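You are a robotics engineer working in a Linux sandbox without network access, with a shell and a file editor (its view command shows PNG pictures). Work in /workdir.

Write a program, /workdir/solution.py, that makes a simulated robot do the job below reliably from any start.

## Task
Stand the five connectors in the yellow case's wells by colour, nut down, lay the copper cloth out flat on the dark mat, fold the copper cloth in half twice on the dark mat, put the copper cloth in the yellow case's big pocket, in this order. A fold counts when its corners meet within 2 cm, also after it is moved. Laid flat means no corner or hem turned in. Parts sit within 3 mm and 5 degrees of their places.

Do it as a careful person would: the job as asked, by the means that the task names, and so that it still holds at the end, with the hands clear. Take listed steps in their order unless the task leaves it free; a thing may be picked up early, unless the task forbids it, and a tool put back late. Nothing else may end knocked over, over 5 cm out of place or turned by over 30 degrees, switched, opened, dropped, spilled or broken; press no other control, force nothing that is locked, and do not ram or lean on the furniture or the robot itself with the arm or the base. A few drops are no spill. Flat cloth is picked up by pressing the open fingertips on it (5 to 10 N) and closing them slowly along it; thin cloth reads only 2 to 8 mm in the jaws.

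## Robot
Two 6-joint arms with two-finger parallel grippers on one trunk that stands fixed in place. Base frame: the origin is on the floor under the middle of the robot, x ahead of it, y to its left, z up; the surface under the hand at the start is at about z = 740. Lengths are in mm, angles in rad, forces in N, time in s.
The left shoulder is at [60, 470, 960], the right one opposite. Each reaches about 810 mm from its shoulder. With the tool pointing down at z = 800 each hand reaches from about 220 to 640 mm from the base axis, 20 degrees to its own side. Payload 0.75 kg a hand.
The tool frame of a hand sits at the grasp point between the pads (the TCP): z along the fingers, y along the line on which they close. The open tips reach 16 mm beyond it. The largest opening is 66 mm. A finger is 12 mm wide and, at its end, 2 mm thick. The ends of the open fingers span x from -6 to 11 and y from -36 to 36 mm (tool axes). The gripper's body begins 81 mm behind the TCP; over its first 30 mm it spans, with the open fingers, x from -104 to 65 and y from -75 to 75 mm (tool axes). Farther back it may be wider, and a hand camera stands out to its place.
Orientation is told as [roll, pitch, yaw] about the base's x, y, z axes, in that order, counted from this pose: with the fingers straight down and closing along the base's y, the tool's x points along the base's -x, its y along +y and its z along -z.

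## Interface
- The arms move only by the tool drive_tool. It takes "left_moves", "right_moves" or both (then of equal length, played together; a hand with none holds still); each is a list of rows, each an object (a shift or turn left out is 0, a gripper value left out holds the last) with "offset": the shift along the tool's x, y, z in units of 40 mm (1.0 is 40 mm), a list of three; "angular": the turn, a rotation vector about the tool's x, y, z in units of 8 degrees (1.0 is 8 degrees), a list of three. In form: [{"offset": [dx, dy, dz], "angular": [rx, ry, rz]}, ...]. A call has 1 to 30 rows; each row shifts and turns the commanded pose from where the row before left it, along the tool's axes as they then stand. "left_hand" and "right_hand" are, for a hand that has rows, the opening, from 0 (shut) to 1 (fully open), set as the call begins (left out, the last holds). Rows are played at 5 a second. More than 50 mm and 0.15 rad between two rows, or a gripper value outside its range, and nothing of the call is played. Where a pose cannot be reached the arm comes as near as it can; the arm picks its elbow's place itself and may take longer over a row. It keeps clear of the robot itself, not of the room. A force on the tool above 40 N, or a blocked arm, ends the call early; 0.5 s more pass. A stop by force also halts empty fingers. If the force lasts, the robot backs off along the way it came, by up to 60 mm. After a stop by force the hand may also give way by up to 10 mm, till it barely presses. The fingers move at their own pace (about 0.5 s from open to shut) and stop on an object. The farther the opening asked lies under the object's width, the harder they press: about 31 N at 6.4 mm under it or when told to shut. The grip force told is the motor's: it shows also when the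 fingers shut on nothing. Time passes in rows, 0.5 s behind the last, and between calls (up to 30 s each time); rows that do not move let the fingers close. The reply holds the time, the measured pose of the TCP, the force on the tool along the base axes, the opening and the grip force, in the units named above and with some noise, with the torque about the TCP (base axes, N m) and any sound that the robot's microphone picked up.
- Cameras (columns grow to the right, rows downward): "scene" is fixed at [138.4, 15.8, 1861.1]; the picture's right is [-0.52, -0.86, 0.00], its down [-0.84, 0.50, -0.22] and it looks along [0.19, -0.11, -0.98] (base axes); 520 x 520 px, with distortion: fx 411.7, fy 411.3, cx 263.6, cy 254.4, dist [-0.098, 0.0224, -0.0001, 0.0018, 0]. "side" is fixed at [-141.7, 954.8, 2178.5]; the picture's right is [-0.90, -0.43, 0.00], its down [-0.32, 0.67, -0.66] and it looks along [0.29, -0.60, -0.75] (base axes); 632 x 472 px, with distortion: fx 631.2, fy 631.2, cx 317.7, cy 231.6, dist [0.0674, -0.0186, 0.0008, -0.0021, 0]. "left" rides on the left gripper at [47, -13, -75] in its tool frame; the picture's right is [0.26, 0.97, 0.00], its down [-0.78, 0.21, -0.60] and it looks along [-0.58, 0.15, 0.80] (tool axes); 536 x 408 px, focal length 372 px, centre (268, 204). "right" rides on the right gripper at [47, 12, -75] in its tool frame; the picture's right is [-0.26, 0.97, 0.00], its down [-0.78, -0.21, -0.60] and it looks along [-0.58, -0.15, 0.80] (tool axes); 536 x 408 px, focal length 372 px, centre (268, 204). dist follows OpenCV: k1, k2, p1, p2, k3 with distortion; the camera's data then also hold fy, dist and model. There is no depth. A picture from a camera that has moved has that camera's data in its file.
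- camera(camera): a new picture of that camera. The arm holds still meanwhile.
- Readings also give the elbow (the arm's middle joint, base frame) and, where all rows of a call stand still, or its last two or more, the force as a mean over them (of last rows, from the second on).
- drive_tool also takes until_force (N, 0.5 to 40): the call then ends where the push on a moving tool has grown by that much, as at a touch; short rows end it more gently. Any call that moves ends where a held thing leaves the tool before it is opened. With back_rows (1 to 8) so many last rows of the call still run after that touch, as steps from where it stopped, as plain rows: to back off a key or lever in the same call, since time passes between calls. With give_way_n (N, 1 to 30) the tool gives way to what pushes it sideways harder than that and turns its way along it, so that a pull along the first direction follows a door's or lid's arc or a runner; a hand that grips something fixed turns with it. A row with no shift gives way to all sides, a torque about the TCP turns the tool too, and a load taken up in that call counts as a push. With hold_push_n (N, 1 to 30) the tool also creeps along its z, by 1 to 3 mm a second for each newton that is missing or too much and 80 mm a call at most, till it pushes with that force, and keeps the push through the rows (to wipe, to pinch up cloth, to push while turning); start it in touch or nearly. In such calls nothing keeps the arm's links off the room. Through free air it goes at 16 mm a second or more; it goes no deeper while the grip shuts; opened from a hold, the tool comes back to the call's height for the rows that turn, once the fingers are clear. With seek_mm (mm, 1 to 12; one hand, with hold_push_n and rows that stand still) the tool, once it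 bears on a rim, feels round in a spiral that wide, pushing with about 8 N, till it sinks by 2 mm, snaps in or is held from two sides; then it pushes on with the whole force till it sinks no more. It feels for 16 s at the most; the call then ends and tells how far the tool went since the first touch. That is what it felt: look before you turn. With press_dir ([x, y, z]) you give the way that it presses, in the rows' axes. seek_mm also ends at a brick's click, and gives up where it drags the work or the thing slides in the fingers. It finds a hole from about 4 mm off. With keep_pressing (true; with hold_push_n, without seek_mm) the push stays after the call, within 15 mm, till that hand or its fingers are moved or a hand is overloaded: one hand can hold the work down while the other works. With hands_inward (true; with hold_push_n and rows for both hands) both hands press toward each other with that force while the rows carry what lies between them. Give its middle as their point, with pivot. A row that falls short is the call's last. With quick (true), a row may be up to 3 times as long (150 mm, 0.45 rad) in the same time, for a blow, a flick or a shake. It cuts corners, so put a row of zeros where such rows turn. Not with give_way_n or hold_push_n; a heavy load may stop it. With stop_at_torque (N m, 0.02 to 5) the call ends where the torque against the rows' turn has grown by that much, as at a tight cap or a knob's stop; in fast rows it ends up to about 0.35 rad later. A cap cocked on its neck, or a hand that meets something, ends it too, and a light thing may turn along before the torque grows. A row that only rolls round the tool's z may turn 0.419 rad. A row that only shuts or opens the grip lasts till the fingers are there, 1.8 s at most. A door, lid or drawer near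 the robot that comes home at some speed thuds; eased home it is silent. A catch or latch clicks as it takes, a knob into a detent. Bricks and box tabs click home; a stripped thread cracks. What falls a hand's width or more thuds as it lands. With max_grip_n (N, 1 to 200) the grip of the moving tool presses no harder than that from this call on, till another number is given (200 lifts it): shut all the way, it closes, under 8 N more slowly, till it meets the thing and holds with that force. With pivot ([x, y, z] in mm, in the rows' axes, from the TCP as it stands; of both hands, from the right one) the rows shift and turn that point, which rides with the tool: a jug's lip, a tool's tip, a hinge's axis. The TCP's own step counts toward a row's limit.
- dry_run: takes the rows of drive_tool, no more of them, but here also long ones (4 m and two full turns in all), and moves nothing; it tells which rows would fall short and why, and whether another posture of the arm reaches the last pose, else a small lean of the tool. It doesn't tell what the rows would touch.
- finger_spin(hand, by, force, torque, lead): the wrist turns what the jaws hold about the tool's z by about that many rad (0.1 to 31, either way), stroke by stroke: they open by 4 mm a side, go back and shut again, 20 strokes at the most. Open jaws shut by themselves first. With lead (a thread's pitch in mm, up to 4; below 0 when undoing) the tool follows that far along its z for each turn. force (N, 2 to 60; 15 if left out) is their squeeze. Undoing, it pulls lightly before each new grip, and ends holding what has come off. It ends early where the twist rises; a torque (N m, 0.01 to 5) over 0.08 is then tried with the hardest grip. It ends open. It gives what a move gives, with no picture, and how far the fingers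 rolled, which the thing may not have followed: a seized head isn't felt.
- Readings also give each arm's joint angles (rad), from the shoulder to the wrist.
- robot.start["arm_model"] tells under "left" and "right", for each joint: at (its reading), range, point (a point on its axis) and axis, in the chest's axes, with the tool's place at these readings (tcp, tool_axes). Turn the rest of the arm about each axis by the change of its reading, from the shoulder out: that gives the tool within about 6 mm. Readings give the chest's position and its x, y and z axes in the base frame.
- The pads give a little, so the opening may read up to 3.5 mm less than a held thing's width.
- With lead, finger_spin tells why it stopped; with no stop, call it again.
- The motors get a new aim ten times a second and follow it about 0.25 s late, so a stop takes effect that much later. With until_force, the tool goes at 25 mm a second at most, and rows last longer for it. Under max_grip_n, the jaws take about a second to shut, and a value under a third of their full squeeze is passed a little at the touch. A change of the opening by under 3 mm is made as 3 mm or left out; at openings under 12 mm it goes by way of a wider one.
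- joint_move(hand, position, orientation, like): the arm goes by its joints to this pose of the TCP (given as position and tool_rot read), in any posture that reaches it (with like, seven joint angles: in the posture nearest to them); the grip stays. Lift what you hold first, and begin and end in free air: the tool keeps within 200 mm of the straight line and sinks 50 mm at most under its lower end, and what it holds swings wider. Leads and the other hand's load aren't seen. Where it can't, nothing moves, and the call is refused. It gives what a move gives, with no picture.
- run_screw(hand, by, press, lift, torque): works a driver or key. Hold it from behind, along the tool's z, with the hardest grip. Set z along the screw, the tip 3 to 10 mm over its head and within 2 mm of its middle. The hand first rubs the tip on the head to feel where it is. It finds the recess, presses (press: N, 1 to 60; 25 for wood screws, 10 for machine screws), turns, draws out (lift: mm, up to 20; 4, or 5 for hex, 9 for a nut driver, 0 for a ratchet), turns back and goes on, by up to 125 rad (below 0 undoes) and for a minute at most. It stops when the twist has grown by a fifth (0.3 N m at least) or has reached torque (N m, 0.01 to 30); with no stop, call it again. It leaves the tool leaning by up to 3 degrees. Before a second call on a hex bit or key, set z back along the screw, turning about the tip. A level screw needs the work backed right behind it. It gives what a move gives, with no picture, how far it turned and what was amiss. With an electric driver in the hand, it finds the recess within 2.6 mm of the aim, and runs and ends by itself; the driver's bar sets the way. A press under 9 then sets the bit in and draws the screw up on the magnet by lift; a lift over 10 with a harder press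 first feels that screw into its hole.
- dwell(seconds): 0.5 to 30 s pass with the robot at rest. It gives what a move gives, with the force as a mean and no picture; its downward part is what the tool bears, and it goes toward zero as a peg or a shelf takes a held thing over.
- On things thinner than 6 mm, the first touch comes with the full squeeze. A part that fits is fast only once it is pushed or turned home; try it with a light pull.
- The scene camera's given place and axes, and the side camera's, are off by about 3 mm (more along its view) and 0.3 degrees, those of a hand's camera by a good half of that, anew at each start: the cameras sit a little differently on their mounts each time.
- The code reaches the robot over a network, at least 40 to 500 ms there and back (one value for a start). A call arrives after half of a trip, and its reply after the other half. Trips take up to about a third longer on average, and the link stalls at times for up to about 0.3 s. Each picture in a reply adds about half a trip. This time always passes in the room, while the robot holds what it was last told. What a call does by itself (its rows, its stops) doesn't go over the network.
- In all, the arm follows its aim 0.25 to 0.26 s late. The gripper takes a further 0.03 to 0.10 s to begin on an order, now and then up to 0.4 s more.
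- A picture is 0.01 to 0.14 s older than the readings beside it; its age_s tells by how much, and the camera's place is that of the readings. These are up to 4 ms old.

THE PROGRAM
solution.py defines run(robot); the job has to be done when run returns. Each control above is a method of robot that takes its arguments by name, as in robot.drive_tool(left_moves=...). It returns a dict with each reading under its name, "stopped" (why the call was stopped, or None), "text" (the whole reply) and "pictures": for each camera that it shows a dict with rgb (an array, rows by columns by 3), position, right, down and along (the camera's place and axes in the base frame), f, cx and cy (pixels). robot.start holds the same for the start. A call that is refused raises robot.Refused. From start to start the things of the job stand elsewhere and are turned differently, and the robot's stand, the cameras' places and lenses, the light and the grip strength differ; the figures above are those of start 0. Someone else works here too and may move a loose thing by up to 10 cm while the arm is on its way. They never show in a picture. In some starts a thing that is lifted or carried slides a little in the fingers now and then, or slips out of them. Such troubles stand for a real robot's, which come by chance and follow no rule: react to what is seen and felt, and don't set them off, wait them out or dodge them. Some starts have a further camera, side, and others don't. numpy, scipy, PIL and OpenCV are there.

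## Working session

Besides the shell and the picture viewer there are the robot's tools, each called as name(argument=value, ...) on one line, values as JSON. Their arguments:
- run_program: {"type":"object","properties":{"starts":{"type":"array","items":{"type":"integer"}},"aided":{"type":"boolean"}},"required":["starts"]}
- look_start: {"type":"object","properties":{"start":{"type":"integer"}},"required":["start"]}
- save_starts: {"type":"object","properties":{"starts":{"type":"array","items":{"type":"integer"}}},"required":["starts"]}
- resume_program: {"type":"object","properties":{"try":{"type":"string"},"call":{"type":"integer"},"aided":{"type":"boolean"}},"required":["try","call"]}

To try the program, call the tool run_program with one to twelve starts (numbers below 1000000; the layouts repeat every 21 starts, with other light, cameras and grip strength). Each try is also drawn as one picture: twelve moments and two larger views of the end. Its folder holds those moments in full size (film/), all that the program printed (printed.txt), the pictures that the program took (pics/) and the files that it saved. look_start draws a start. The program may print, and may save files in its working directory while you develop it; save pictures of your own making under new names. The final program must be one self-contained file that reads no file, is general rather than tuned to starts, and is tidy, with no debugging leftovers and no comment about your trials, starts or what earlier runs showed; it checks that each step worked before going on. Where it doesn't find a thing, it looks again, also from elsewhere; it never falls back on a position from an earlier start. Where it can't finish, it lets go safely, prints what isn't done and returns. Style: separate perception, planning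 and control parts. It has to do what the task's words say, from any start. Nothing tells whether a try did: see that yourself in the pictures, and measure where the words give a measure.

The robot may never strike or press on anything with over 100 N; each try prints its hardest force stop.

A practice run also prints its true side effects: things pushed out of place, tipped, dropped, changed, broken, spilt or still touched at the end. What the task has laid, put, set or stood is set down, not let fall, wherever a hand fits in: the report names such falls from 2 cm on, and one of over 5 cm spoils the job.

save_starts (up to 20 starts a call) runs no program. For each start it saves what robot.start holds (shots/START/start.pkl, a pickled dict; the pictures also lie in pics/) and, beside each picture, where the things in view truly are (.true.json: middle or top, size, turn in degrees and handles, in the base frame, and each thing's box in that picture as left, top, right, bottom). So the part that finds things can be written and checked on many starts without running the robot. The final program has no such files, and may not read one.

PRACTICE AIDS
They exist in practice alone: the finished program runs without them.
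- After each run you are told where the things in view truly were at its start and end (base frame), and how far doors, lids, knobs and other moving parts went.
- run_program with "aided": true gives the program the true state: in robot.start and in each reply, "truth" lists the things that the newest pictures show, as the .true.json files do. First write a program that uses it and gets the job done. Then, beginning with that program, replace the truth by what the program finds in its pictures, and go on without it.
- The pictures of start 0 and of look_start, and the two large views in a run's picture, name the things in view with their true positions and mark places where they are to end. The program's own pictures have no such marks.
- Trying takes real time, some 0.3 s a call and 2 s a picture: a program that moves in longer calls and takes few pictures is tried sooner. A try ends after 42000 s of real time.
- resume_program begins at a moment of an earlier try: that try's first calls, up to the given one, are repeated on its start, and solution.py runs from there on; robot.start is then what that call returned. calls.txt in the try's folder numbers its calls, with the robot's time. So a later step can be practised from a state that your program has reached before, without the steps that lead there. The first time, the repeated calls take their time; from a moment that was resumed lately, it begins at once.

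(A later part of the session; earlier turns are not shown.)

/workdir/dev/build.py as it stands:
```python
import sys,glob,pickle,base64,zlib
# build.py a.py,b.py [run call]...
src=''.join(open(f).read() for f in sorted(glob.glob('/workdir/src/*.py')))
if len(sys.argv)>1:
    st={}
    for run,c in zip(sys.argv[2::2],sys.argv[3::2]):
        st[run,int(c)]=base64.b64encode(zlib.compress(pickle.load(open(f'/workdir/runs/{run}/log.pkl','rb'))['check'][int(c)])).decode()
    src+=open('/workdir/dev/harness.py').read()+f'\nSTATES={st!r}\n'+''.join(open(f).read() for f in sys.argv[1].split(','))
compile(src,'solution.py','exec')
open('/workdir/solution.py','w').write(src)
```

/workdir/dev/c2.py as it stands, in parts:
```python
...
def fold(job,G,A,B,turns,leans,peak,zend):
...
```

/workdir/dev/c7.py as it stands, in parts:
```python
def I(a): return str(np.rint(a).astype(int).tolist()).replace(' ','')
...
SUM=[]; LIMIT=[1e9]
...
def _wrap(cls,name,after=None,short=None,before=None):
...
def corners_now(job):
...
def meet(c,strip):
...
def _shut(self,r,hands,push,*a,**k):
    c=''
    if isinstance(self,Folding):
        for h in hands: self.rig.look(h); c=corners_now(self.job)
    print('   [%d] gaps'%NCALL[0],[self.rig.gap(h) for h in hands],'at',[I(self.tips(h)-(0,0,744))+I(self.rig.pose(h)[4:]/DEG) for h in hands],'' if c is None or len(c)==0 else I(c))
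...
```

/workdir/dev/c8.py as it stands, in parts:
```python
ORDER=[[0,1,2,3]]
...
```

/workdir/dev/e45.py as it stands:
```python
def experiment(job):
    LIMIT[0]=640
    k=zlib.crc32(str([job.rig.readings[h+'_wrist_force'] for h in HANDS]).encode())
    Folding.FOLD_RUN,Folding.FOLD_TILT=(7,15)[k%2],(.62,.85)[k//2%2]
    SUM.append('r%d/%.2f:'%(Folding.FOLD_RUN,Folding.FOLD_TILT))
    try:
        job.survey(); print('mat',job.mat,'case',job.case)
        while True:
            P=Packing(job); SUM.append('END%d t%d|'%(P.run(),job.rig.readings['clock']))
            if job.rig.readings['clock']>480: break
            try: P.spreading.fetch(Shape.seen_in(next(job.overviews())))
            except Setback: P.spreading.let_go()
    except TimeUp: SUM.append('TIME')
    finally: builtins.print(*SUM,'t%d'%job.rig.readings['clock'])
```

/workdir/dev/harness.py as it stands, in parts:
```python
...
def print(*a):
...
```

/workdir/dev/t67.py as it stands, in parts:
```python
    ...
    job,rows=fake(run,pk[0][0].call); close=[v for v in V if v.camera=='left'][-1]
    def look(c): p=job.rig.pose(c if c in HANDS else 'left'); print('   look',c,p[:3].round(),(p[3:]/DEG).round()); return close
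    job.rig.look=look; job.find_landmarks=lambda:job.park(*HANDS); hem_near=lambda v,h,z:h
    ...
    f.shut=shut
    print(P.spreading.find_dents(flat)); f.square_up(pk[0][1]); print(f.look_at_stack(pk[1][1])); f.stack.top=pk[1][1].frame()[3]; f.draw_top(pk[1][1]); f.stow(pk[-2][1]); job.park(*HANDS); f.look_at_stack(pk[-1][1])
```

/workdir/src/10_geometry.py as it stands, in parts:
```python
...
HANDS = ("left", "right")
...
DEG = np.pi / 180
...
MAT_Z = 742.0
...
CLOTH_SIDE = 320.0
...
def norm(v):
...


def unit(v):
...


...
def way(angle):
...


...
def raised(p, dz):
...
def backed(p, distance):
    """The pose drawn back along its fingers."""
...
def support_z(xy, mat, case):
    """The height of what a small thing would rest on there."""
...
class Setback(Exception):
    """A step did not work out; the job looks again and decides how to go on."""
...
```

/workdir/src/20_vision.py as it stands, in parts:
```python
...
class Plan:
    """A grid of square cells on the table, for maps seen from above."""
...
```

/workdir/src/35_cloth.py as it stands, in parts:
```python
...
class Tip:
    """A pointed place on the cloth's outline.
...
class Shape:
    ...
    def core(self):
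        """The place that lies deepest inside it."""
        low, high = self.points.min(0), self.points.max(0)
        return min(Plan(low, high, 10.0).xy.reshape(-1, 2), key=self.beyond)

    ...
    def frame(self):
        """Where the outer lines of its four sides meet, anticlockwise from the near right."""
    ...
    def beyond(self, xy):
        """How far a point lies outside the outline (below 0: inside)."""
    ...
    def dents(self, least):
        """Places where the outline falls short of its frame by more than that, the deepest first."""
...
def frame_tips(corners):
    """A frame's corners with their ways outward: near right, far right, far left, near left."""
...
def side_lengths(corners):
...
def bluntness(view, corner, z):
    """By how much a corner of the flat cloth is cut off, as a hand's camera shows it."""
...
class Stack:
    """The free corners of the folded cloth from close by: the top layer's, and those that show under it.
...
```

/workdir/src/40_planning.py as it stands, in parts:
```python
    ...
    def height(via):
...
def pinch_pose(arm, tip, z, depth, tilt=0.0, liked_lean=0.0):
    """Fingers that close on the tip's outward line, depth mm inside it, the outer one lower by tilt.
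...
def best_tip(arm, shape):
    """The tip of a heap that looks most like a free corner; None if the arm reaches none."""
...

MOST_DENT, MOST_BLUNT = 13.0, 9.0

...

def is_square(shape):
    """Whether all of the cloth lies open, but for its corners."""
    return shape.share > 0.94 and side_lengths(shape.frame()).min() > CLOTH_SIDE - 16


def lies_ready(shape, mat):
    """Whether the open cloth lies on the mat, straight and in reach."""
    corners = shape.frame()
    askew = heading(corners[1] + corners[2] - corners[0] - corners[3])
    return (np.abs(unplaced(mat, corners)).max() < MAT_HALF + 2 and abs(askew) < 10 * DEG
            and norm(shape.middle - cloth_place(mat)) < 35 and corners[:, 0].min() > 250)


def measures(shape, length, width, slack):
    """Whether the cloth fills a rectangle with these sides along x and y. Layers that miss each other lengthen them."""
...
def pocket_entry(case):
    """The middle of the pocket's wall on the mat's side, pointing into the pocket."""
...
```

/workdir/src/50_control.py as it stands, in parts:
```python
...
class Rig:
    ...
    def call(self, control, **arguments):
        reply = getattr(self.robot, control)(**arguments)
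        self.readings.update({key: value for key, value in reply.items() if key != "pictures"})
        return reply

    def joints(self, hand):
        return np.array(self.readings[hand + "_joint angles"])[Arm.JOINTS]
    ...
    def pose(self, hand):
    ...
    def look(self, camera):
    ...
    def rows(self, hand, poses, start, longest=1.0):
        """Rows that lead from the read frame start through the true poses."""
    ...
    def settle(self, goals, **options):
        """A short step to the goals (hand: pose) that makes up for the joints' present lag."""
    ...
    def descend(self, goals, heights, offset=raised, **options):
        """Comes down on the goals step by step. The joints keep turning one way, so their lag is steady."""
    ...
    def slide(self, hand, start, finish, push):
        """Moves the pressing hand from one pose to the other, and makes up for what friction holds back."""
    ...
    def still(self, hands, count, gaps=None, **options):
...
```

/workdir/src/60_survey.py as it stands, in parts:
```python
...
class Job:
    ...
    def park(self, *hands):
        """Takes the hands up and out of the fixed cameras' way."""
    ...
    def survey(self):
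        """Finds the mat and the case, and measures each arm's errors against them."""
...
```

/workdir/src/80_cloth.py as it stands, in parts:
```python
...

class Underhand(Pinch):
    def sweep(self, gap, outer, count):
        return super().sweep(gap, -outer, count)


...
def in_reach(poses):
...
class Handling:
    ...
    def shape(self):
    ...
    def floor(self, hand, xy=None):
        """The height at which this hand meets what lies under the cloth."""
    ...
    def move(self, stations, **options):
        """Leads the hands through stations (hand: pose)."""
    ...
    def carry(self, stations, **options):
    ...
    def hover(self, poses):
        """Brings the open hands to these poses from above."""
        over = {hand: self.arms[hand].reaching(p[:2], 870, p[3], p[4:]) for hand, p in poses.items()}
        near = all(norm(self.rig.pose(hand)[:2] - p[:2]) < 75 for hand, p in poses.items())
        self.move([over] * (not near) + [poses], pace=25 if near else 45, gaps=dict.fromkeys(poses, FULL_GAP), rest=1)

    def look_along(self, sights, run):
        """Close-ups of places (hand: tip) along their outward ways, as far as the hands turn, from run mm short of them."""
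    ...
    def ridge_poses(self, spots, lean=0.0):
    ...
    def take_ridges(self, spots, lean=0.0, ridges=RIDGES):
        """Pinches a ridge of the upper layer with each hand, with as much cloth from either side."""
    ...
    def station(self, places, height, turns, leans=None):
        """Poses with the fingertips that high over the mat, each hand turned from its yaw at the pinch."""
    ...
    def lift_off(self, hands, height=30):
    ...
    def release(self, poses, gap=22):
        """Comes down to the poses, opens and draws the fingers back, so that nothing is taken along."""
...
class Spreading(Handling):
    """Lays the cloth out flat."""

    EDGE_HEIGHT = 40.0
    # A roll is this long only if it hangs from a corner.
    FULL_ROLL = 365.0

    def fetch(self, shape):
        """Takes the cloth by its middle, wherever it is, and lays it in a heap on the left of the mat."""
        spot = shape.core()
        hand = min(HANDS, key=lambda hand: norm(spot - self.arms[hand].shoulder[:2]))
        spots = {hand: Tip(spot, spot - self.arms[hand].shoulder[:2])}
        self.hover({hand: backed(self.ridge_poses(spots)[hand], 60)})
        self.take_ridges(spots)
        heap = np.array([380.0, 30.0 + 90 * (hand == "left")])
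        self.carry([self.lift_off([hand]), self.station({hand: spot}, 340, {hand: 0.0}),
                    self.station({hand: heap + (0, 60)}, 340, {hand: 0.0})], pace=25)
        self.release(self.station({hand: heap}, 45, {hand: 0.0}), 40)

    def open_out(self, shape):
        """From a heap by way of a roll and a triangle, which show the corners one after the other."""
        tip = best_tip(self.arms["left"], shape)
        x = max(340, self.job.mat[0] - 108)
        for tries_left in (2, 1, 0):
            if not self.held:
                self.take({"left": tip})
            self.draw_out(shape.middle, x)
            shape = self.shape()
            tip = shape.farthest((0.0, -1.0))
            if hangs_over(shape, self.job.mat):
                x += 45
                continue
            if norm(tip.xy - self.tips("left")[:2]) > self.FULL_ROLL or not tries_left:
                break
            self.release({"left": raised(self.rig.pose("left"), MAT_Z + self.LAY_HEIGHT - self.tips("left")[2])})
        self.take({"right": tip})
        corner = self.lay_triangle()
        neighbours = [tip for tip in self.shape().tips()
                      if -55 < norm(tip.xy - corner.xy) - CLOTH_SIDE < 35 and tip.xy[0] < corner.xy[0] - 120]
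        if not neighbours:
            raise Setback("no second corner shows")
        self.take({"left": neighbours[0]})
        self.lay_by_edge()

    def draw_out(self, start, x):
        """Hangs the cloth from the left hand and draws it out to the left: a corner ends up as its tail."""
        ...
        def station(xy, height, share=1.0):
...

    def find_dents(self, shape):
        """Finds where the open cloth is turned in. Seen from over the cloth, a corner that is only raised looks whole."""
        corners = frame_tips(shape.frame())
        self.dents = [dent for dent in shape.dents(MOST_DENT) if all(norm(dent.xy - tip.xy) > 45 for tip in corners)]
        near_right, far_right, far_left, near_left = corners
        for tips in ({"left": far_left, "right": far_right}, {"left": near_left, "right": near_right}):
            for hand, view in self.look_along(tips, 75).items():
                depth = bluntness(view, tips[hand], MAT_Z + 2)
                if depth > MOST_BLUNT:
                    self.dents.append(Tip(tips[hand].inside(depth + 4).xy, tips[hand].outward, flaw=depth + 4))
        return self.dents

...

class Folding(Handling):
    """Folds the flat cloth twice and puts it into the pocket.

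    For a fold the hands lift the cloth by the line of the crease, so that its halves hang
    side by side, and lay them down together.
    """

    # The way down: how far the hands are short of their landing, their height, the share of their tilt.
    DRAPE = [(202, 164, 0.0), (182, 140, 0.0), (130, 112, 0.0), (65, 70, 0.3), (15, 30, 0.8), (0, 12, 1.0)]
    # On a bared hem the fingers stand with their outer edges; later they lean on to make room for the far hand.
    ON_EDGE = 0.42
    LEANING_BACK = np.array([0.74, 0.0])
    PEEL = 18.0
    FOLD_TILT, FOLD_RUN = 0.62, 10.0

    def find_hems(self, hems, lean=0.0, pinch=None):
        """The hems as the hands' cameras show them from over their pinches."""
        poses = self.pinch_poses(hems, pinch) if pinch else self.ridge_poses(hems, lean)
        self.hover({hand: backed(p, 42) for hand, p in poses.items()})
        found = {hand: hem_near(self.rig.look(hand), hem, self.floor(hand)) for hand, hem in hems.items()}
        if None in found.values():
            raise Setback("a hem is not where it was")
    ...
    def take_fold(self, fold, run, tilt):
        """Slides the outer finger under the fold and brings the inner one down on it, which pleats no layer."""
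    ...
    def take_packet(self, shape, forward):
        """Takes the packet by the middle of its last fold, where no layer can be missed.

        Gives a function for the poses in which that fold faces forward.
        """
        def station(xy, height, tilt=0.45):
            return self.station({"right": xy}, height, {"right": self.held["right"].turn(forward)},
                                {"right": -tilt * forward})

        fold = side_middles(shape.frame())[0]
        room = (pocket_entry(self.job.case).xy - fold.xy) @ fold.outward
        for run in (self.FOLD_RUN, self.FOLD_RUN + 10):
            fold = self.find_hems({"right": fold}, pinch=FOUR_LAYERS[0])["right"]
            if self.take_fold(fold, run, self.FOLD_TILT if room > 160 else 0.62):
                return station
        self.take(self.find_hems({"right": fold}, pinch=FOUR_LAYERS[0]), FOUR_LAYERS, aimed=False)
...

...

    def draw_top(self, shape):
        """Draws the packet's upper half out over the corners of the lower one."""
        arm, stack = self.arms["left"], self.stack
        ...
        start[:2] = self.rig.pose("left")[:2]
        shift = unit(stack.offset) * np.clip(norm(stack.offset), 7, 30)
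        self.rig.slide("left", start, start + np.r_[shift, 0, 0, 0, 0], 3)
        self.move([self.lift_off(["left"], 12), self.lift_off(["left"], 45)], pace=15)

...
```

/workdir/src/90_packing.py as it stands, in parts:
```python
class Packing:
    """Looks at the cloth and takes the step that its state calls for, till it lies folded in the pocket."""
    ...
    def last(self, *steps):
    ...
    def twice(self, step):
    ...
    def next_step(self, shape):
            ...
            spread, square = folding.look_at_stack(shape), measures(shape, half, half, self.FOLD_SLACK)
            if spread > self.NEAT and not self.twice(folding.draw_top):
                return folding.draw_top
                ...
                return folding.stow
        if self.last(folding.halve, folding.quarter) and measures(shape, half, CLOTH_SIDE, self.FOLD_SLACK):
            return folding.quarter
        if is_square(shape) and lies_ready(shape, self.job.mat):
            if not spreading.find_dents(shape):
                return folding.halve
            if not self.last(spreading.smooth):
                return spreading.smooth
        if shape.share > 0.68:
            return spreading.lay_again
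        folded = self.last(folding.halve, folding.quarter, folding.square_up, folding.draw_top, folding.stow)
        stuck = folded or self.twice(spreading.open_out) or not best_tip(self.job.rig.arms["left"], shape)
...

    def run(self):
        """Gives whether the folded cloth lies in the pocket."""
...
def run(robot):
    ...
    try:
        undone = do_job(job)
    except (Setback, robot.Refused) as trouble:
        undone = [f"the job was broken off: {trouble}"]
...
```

View /workdir/pics/a.png

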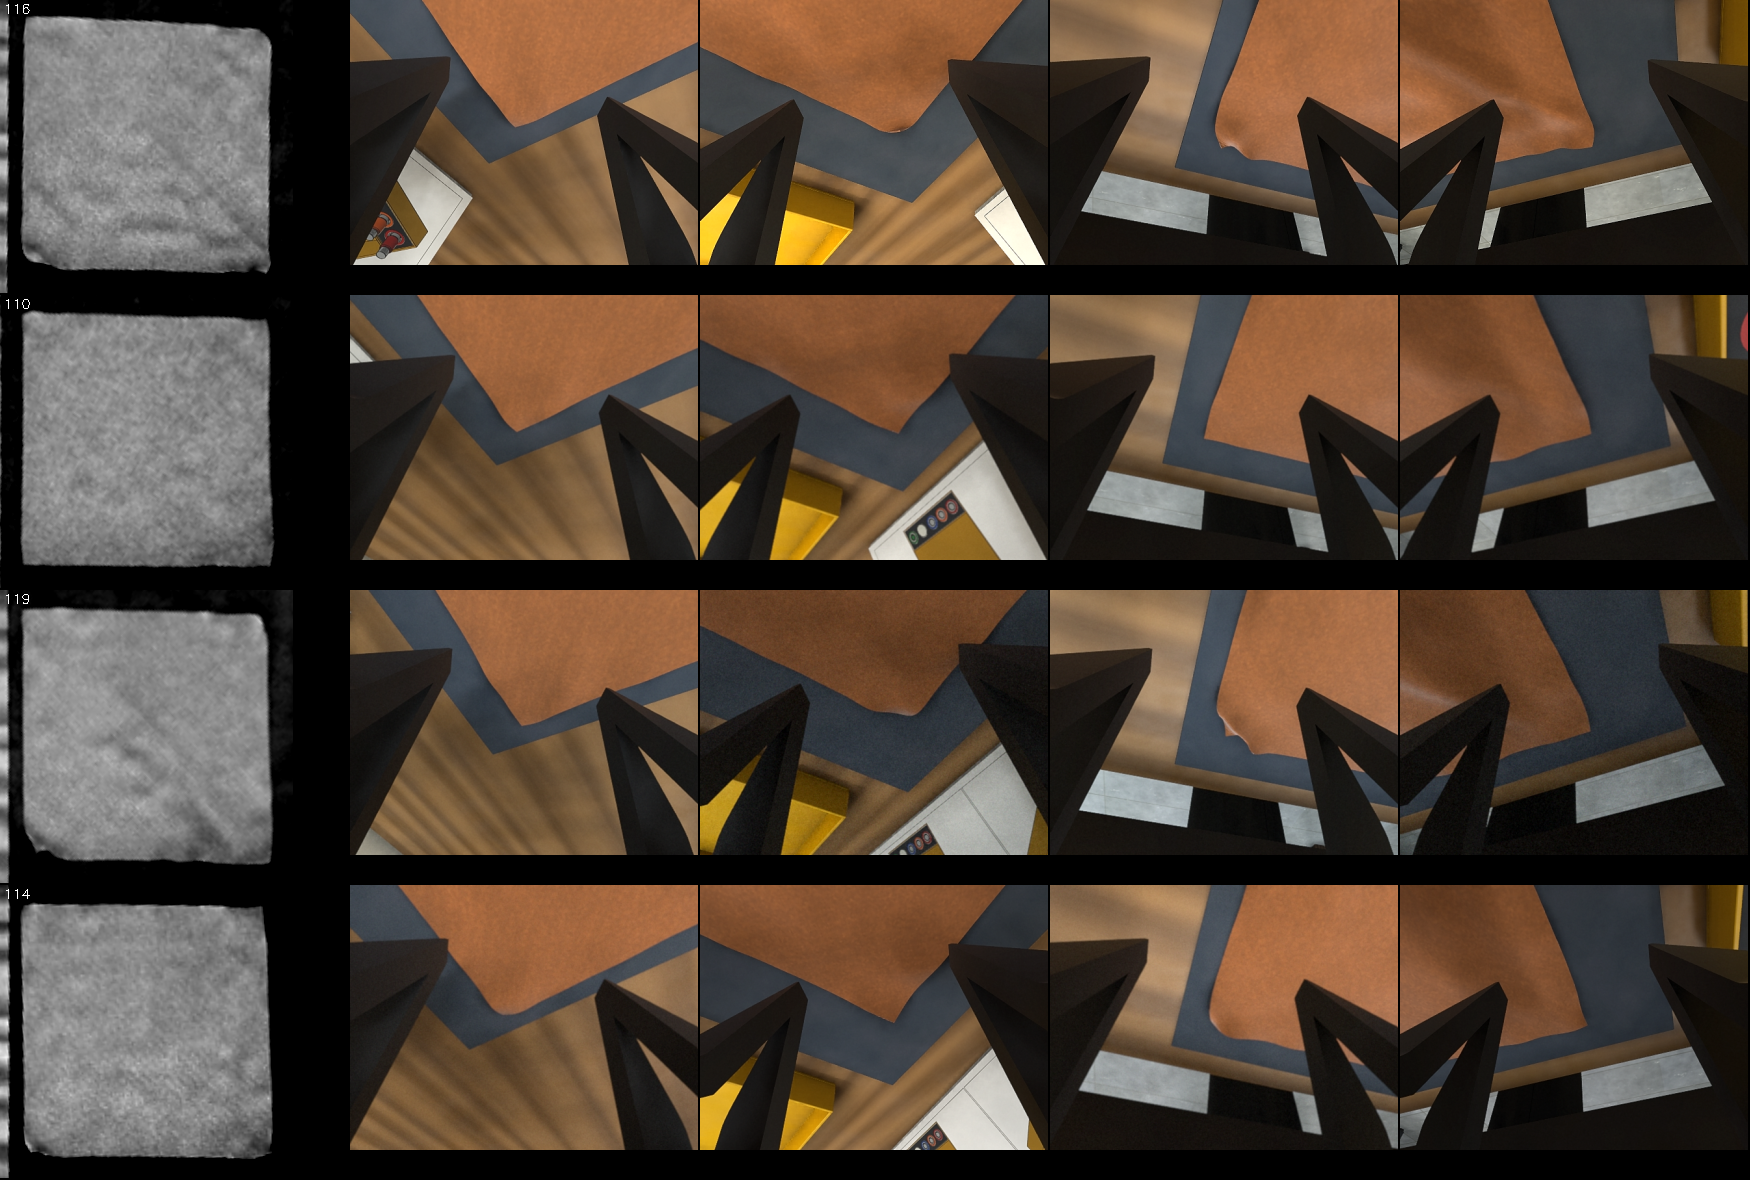

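```bash
cd /workdir; cp -r src old/src_062; cd src; python3 - <<'E'
import re
def sub(f,a,b,n=1):
    s=open(f).read(); assert s.count(a)>=1,(f,a); open(f,'w').write(s.replace(a,b) if n==0 else s.replace(a,b,n))
def cut(f,a,b,new):
    s=open(f).read(); i=s.index(a); j=s.index(b,i); open(f,'w').write(s[:i]+new+s[j:])
f='80_cloth.py'
sub(f,'''class Underhand(Pinch):
''','''class Underhand(Pinch):
    """A pinch in which the outer finger lies still under the cloth and the inner one comes down on it."""

''')
sub(f,'''        """Brings the open hands to these poses from above."""
''','''        """Brings the open hands to these poses from above, with an idle hand out of the way."""
        self.job.park(*(hand for hand in HANDS if hand not in poses and hand not in self.held))
''')
cut(f,'    def fetch(self, shape):','    def open_out(','''    def fetch(self, shape):
        """Takes the cloth by its upper layer, wherever it is, and lays it down anew on the left of the mat."""
        spot = shape.core()
        on_mat = support_z(spot, self.job.mat, self.job.case) <= MAT_Z
        hand = "left" if on_mat and norm(spot - self.arms["left"].shoulder[:2]) < 710 else "right"
        spots = {hand: Tip(spot, spot - self.arms[hand].shoulder[:2])}
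        self.hover({hand: backed(self.ridge_poses(spots)[hand], 60)})
        self.take_ridges(spots)
        if hand == "left":
            self.draw_out(spot, self.roll_line())
            self.put_down("left")
        else:
            heap = np.array([380.0, 30.0])
            self.carry([self.lift_off([hand]), self.station({hand: spot}, 340, {hand: 0.0}),
                        self.station({hand: heap + (0, 60)}, 340, {hand: 0.0})], pace=25)
            self.release(self.station({hand: heap}, 45, {hand: 0.0}), 40)

    def roll_line(self):
        return max(340, self.job.mat[0] - 108)

    def put_down(self, hand):
        self.release({hand: raised(self.rig.pose(hand), MAT_Z + self.LAY_HEIGHT - self.tips(hand)[2])})

''')
sub(f,'''        tip = best_tip(self.arms["left"], shape)
        x = max(340, self.job.mat[0] - 108)
''','''        tip, x = best_tip(self.arms["left"], shape), self.roll_line()
''')
sub(f,'''            self.release({"left": raised(self.rig.pose("left"), MAT_Z + self.LAY_HEIGHT - self.tips("left")[2])})
''','''            self.put_down("left")
''')
cut(f,'    def find_dents(self, shape):','class Folding(','''    def look_at_corners(self, shape):
        """The open cloth's corners, anticlockwise from the near right; their flaw is how blunt they look.

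        Seen from over the cloth, a corner that is only raised looks whole.
        """
        corners = near_right, far_right, far_left, near_left = frame_tips(shape.frame())
        for tips in ({"left": far_left, "right": far_right}, {"left": near_left, "right": near_right}):
            for hand, view in self.look_along(tips, 75).items():
                tips[hand].flaw = bluntness(view, tips[hand], MAT_Z + 2)
        return corners

    def smooth(self, shape):
        """Strokes each corner outward while the other hand holds the opposite one, which draws out pleats too."""
        near_right, far_right, far_left, near_left = self.look_at_corners(shape)
        diagonals = [{"left": far_left, "right": near_right}, {"left": near_left, "right": far_right}]
        for tips in sorted(diagonals, key=lambda tips: -norm(tips["left"].xy - tips["right"].xy)):
            ends = in_reach({hand: pinch_pose(self.arms[hand], tip, self.floor(hand), 0) for hand, tip in tips.items()})

            def at(hand, depth, height):
                return ends[hand] + np.r_[-depth * tips[hand].outward, height, 0, 0, 0]

            depths = {hand: max(48, 2 * tip.flaw + 24) for hand, tip in tips.items()}
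            self.move([{hand: at(hand, depths[hand], 40) for hand in HANDS}], pace=40, gaps=dict.fromkeys(HANDS, 8))
            for hand, other in (HANDS, HANDS[::-1]):
                self.rig.descend({other: at(other, depths[other], 0)}, [15, 0])
                self.rig.still([other], 5, hold_push_n=10, keep_pressing=True)
                ways_in = [self.UNHOOK] * (tips[hand].flaw > HOOKED) + [[(depths[hand], 15), (depths[hand], 0)]]
                for way_in in ways_in:
                    self.stroke(hand, [at(hand, *step) for step in way_in], at(hand, -10, 0))
                self.move([self.lift_off([other], 30)], pace=30)

    def stroke(self, hand, way_in, finish):
        """Comes down on the cloth by these poses and slides over it to the finish."""
        self.move([{hand: raised(way_in[0], 15)}], pace=30)
        for p in way_in:
            self.rig.settle({hand: p})
        self.rig.still([hand], 3, hold_push_n=2)
        self.rig.slide(hand, way_in[-1], finish, 2)
        self.move([self.lift_off([hand], 30)], pace=30)


''')
sub(f,'''    FULL_ROLL = 365.0
''','''    FULL_ROLL = 365.0
    # A tip that is bent under is pressed from outside, so that it turns out: depth inside the corner, height.
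    UNHOOK = [(6, 22), (9, 16), (18, 8), (26, -1)]
''')
sub(f,'FOLD_TILT, FOLD_RUN = 0.62, 10.0','FOLD_TILT, FOLD_RUN = 0.7, 6.0')
sub(f,'''            if self.take_fold(fold, run, self.FOLD_TILT if room > 160 else 0.62):''','''            if self.take_fold(fold, run, self.FOLD_TILT):''')
sub(f,'''        room = (pocket_entry(self.job.case).xy - fold.xy) @ fold.outward
''','')
sub(f,'FOLD_TILT, FOLD_RUN = 0.7, 6.0','FOLD_TILT, FOLD_RUN = 0.62, 6.5')
sub(f,'''        shift = unit(stack.offset) * np.clip(norm(stack.offset), 7, 30)
''','''        shift = (np.clip(stack.offset[0] + 2, -30, -7), 0)
''')
sub(f,'"""Draws the packet\'s upper half out over the corners of the lower one."""','"""Draws the packet\'s upper half along its fold toward the robot, over the corners of the lower one."""')
sub(f,'''    def draw_top(self''','''    def look_at_strip(self, shape):
        """Gives how far apart the corners lie after the first fold."""
        near_right, _, _, near_left = frame_tips(shape.frame())
        corners = {"left": near_left, "right": near_right}
        views = self.look_along({hand: Tip(tip.xy, -tip.outward) for hand, tip in corners.items()}, 45)
        return max(Stack(views[hand], tip, MAT_Z).spread for hand, tip in corners.items())

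    def draw_top(self''')
sub('40_planning.py','MOST_DENT, MOST_BLUNT = 13.0, 9.0','MOST_DENT, MOST_BLUNT, HOOKED = 13.0, 9.0, 4.5')
cut('40_planning.py','def is_square(shape):','def lies_ready','''def is_square(shape):
    """Whether all of the cloth lies open, but for its corners."""
    corners = shape.frame()
    hems_whole = all(norm(corners - dent.xy).min() < 45 for dent in shape.dents(MOST_DENT))
    return shape.share > 0.94 and side_lengths(corners).min() > CLOTH_SIDE - 16 and hems_whole


''')
sub('35_cloth.py','''        """The place that lies deepest inside it."""
        low, high = self.points.min(0), self.points.max(0)
        return min(Plan(low, high, 10.0).xy.reshape(-1, 2), key=self.beyond)''','''        """A place deep inside it, toward the near left."""
        places = Plan(self.points.min(0), self.points.max(0), 10.0).xy.reshape(-1, 2)
        return min(places, key=lambda xy: max(self.beyond(xy), -65) + 0.03 * (xy[0] - xy[1]))''')
f='90_packing.py'
sub(f,'''            if spread > self.NEAT and not self.twice(folding.draw_top):''','''            if spread > self.NEAT and folding.stack.offset[0] < -7 and not self.twice(folding.draw_top):''')
sub(f,'''        if self.last(folding.halve, folding.quarter) and measures(shape, half, CLOTH_SIDE, self.FOLD_SLACK):
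            return folding.quarter
''','''        if self.last(folding.halve, folding.quarter) and measures(shape, half, CLOTH_SIDE, self.FOLD_SLACK):
            if folding.look_at_strip(shape) < self.MOST_SPREAD:
                return folding.quarter
''')
cut(f,'            if not spreading.find_dents(shape):','        if shape.share > 0.68','''            if not self.last(spreading.smooth):
                return spreading.smooth
            if max(tip.flaw for tip in spreading.look_at_corners(shape)) < MOST_BLUNT:
                return folding.halve
''')
sub('50_control.py','''        reply = getattr(self.robot, control)(**arguments)
''','''        try:
            reply = getattr(self.robot, control)(**arguments)
        except self.robot.Refused as refusal:
            raise Setback(f"a call was refused: {refusal}") from refusal
''')
sub(f,'except (Setback, robot.Refused) as trouble','except Setback as trouble')
E
grep -n "def support_z" -A12 *.py; sed -n 150,274p 10_geometry.py
```

```text
10_geometry.py:160:def support_z(xy, mat, case):
10_geometry.py-161-    """The height of what a small thing would rest on there."""
10_geometry.py-162-    on_case = unplaced(case, xy)
10_geometry.py-163-    if (np.abs(on_case - POCKET_MIDDLE) < POCKET_HALF).all():
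10_geometry.py-164-        return POCKET_Z
10_geometry.py-165-    if (np.abs(on_case) < CASE_HALF).all():
10_geometry.py-166-        return RING_Z
10_geometry.py-167-    return MAT_Z if (np.abs(unplaced(mat, xy)) < MAT_HALF).all() else TABLE_Z
10_geometry.py-168-
10_geometry.py-169-
10_geometry.py-170-def most_lean_ahead(tips, yaw):
10_geometry.py-171-    """How far the fingers may lean along x there before the gripper nears the robot's plate."""
10_geometry.py-172-    return (tips[0] - 244 - 13 * abs(np.sin(yaw)) + 0.6 * max(0.0, tips[2] - 765)) / 103
    """The pose drawn back along its pads, as steeply as they allow."""
    closing = frame_of(p)[:3, 1]
    return np.r_[p[:3] + distance * unit(UP - closing[2] * closing), p[3:]]


def by_tips(p):
    """The pose that puts the fingertips, not the TCP, at the place of p."""
    return backed(p, TIP)


def support_z(xy, mat, case):
    """The height of what a small thing would rest on there."""
    on_case = unplaced(case, xy)
    if (np.abs(on_case - POCKET_MIDDLE) < POCKET_HALF).all():
        return POCKET_Z
    if (np.abs(on_case) < CASE_HALF).all():
        return RING_Z
    return MAT_Z if (np.abs(unplaced(mat, xy)) < MAT_HALF).all() else TABLE_Z


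def most_lean_ahead(tips, yaw):
    """How far the fingers may lean along x there before the gripper nears the robot's plate."""
    return (tips[0] - 244 - 13 * abs(np.sin(yaw)) + 0.6 * max(0.0, tips[2] - 765)) / 103


class Setback(Exception):
    """A step did not work out; the job looks again and decides how to go on."""


class Arm:
    """Kinematics of one arm, and the errors by which it differs from its readings.

    errors: six joint offsets, a shift of the shoulder, a twist of the camera on its mount.
    """

    JOINTS = [0, 1, 3, 4, 5, 6]
    ERROR_SPREAD = np.array([0.03, 0.02, 0.02, 0.06, 0.04, 0.06, 8, 8, 6,
                             0.004, 0.004, 0.004, 2, 2, 2])

    def __init__(self, model, chest):
        def pick(key):
            return np.array(model[key], float)[self.JOINTS]

        self.zero, self.limits = pick("at"), pick("range")
        self.axes, self.points = unit(pick("axis")), pick("point") + chest
        axes = Rotation.from_matrix(np.array(model["tool_axes"]).T).as_matrix()
        self.tool = frame(axes, np.array(model["tcp"]) + chest)
        self.shoulder = self.points[1]
        self.hand_length = norm(self.points[4] - self.tool[:3, 3])
        self.span = norm(self.points[2] - self.points[1]) + norm(self.points[4] - self.points[2])
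        self.roll_sign = np.sign(self.axes[5] @ self.tool[:3, 2])
        self.errors = np.zeros(15)

    def chain(self, q):
        """Tool frame at the joint angles q, and the joints' axes and points there."""
        rotation, shift = np.eye(3), np.zeros(3)
        axes, points = np.empty((6, 3)), np.empty((6, 3))
        for j in range(6):
            axes[j], points[j] = rotation @ self.axes[j], rotation @ self.points[j] + shift
            rotation = rotation @ turn(self.axes[j] * (q[j] - self.zero[j]))
            shift = points[j] - rotation @ self.points[j]
        return frame(rotation, shift) @ self.tool, axes, points

    def correction(self, q, errors=None):
        """Takes a frame on the hand from where it is read to where it truly is."""
        errors = self.errors if errors is None else errors
        out = self.chain(q + errors[:6])[0] @ np.linalg.inv(self.chain(q)[0])
        out[:3, 3] += errors[6:9]
        return out

    def true_camera(self, q, read_frame, errors=None):
        errors = self.errors if errors is None else errors
        return self.correction(q, errors) @ read_frame @ twist(errors[9:])

    def bearing(self, xy):
        return heading(np.asarray(xy)[:2] - self.shoulder[:2])

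    def joints_for(self, p, margin=0.06):
        """Joint readings at which the tool truly has the pose p; None if out of reach."""
        goal = frame_of(p)
        goal[:3, 3] -= self.errors[6:9]
        wrist = goal[:3, 3] - self.hand_length * goal[:3, 2]
        if norm(wrist - self.shoulder) > self.span - 40 * margin - 1:
            return None
        bearing = self.bearing(wrist)
        q = np.array([bearing * self.axes[0, 2], 0.1, 1.7, 0.0, 1.2,
                      wrap(bearing - p[3]) * self.roll_sign])
        for _ in range(40):
            now, axes, points = self.chain(q)
            miss = np.r_[(goal[:3, 3] - now[:3, 3]) / 300, rotvec_of(goal[:3, :3] @ now[:3, :3].T)]
            if norm(miss) < 2e-4:
                q = q - self.errors[:6]
                inside = (q > self.limits[:, 0] + margin) & (q < self.limits[:, 1] - margin)
                return q if inside.all() and q[4] > 0.12 else None
            jacobian = np.vstack([np.cross(axes, now[:3, 3] - points).T / 300, axes.T])
            step = np.linalg.solve(jacobian.T @ jacobian + 1e-5 * np.eye(6), jacobian.T @ miss)
            q = q + step * min(1.0, 0.5 / np.abs(step).max())
        return None

    def slack(self, p):
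        """How much farther the arm could stretch in that pose."""
        return self.span - norm(moved(frame_of(p), -self.hand_length * UP) - self.errors[6:9] - self.shoulder)

    def takes(self, p):
        """Whether the arm has the pose with room to spare, off the robot's own plate and with the wrist bent."""
        tips = moved(frame_of(p), TIP * UP)
        if self.slack(p) < 14 or p[4] > most_lean_ahead(tips, p[3]) + 1e-6:
            return False
        q = self.joints_for(p)
        return q is not None and q[4] > 0.22 and abs(q[3]) < 1.5

    def reaching(self, xy, z, yaw, lean=(0.0, 0.0)):
        """A pose with the fingertips there, as near to that yaw and lean as the arm allows."""
        bearing = self.bearing(xy)
        for turn_share, lean_share in itertools.product((1.0, 0.8, 0.5, 0.0), np.linspace(1, 0, 13)):
            facing = bearing + turn_share * (yaw - bearing)
            for more in np.arange(0, 1.35, 0.03):
                leaning = lean_share * np.asarray(lean) + more * way(bearing)
                leaning[0] = min(leaning[0], most_lean_ahead(at_height(xy, z), facing))
                p = by_tips(pose(xy, z, facing, leaning))
                if self.takes(p):
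                    return p
                if self.slack(p) > 60:
                    break
        raise Setback("a place is out of reach")
```

```bash
cd /workdir/dev; python3 - <<'E'
s=open('c7.py').read()
s=s.replace("    if isinstance(self,Folding):\n        for h in hands: self.rig.look(h)","    if True:\n        for h in hands: self.rig.look(h)")
open('c7.py','w').write(s)
s=open('c8.py').read()
s+='''
_strip=Folding.look_at_strip
def look_at_strip(self,shape):
    r=_strip(self,shape); c=corners_now(self.job); SUM.append('e%.0f'%r)
    if c is None: return r
    c=c[ORDER[0]]; print('   [%d] STRIP %.1f'%(NCALL[0],r),'L',I(c[3]-c[2]),'R',I(c[0]-c[1]))
    return meet(c,1) if BY_TRUTH[0] else r
BY_TRUTH=[False]
Folding.look_at_strip=look_at_strip
def _stroked(self,r,hand,way_in,finish):
    self.rig.look(hand); c=corners_now(self.job)
    if c is None: return
    out=unit(finish[:2]-way_in[-1][:2]); k=norm(c[:,:2]-finish[:2]).argmin()
    print('   [%d] STROKED'%NCALL[0],hand[0],len(way_in),'short %.0f z %.0f diag %.0f other %.0f'%((finish[:2]-c[k,:2])@out-10,c[k,2]-743,norm(c[k]-c[k-2]),norm(c[k-1]-c[k-3])))
_wrap(Spreading,'stroke',_stroked)
'''
open('c8.py','w').write(s)
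open('e46.py','w').write('''def experiment(job):
    LIMIT[0]=640; BY_TRUTH[0]=True
    try:
        job.survey(); print('mat',job.mat,'case',job.case)
        SUM.append('END%d'%Packing(job).run())
    except TimeUp: SUM.append('TIME')
    finally: builtins.print(*SUM,'t%d'%job.rig.readings['clock'])
''')
s=open('t67.py').read()
i=s.index("    print(P.spreading.find_dents")
s=s[:i]+'''    strip=[s for v,s in S if s and .45<s.share<.55][-1]; sp=P.spreading
    bluntness=lambda *a:7.0; lib.bluntness=bluntness
    job.rig.robot.Refused=KeyError
    r0=rows[0]; sp.smooth(flat); print('rows',rows[0]-r0); print(f.look_at_strip(strip))
    for s in (strip,pk[0][1],pk[1][1],pk[-1][1]): job.park(*HANDS); print('core',s.core(),s.frame()[3]); sp.fetch(s)
'''
s=s.replace("print('   look',c,p[:3].round(),(p[3:]/DEG).round()); ","")
open('t67.py','w').write(s)
E
python3 t67.py 2>&1 | tail -70
```

```text
060_start85 [432. -28.]
rows 307.0
101.90314028527284
core [408.1  42.5] [319.84  60.27]
core [386.5  10. ] [316.6  78.2]
core [ 410.01 -111.5 ] [329.54 -42.46]
core [ 467.19 -376.33] [ 398.13 -298.39]
060_start86 [428. -34.]
rows 307.0
118.84969499329807
core [388.   75.5] [320.25 147.59]
core [382.03   7.17] [312.22  77.62]
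core [ 398.5  -114.42] [326.05 -46.39]
core [ 442.   -392.83] [ 368.69 -322.75]
060_start87 [482. -79.]
rows 307.0
126.16507044344723
core [389.5  48.5] [320.84 120.13]
core [413.07   8.58] [333.4   76.35]
core [ 435.5 -140. ] [351.63 -75.54]
core [ 506.5 -434.7] [ 434.87 -369.11]
060_start89 [427. -32.]
rows 311.0
100.00000000000001
core [389.5  74.3] [323.85 146.51]
core [305.    92.59] [264.25 155.65]
core [379.   0.] [308.62  73.37]
core [ 449.5 -391.5] [ 380.87 -316.04]
060_start90 [429. -31.]
rows 307.0
114.91953706833323
core [397.6   35.53] [293.54  35.71]
core [379.   11.5] [307.88  77.56]
core [ 402.5 -113. ] [320.33 -48.61]
core [ 458.33 -385.5 ] [ 376.96 -317.57]
060_start92 [435. -31.]
rows 307.0
93.82030697029292
core [416.69  33.52] [307.66  31.22]
core [382.  10.] [311.4   76.74]
core [383.61 -84.2 ] [311.86 -26.49]
core [ 453.5 -378.2] [ 370.65 -322.67]
060_start94 [428. -29.]
rows 307.0
111.58180855318669
core [389.5  72.5] [320.89 141.24]
core [376.   14.5] [303.08  79.89]
core [ 402.7 -104. ] [320.18 -39.94]
core [344.5 229.3] [330.67 370.85]
```

```bash
cd /workdir/dev; python3 build.py c7.py,c8.py,e46.py
```

```text
(no output)
```

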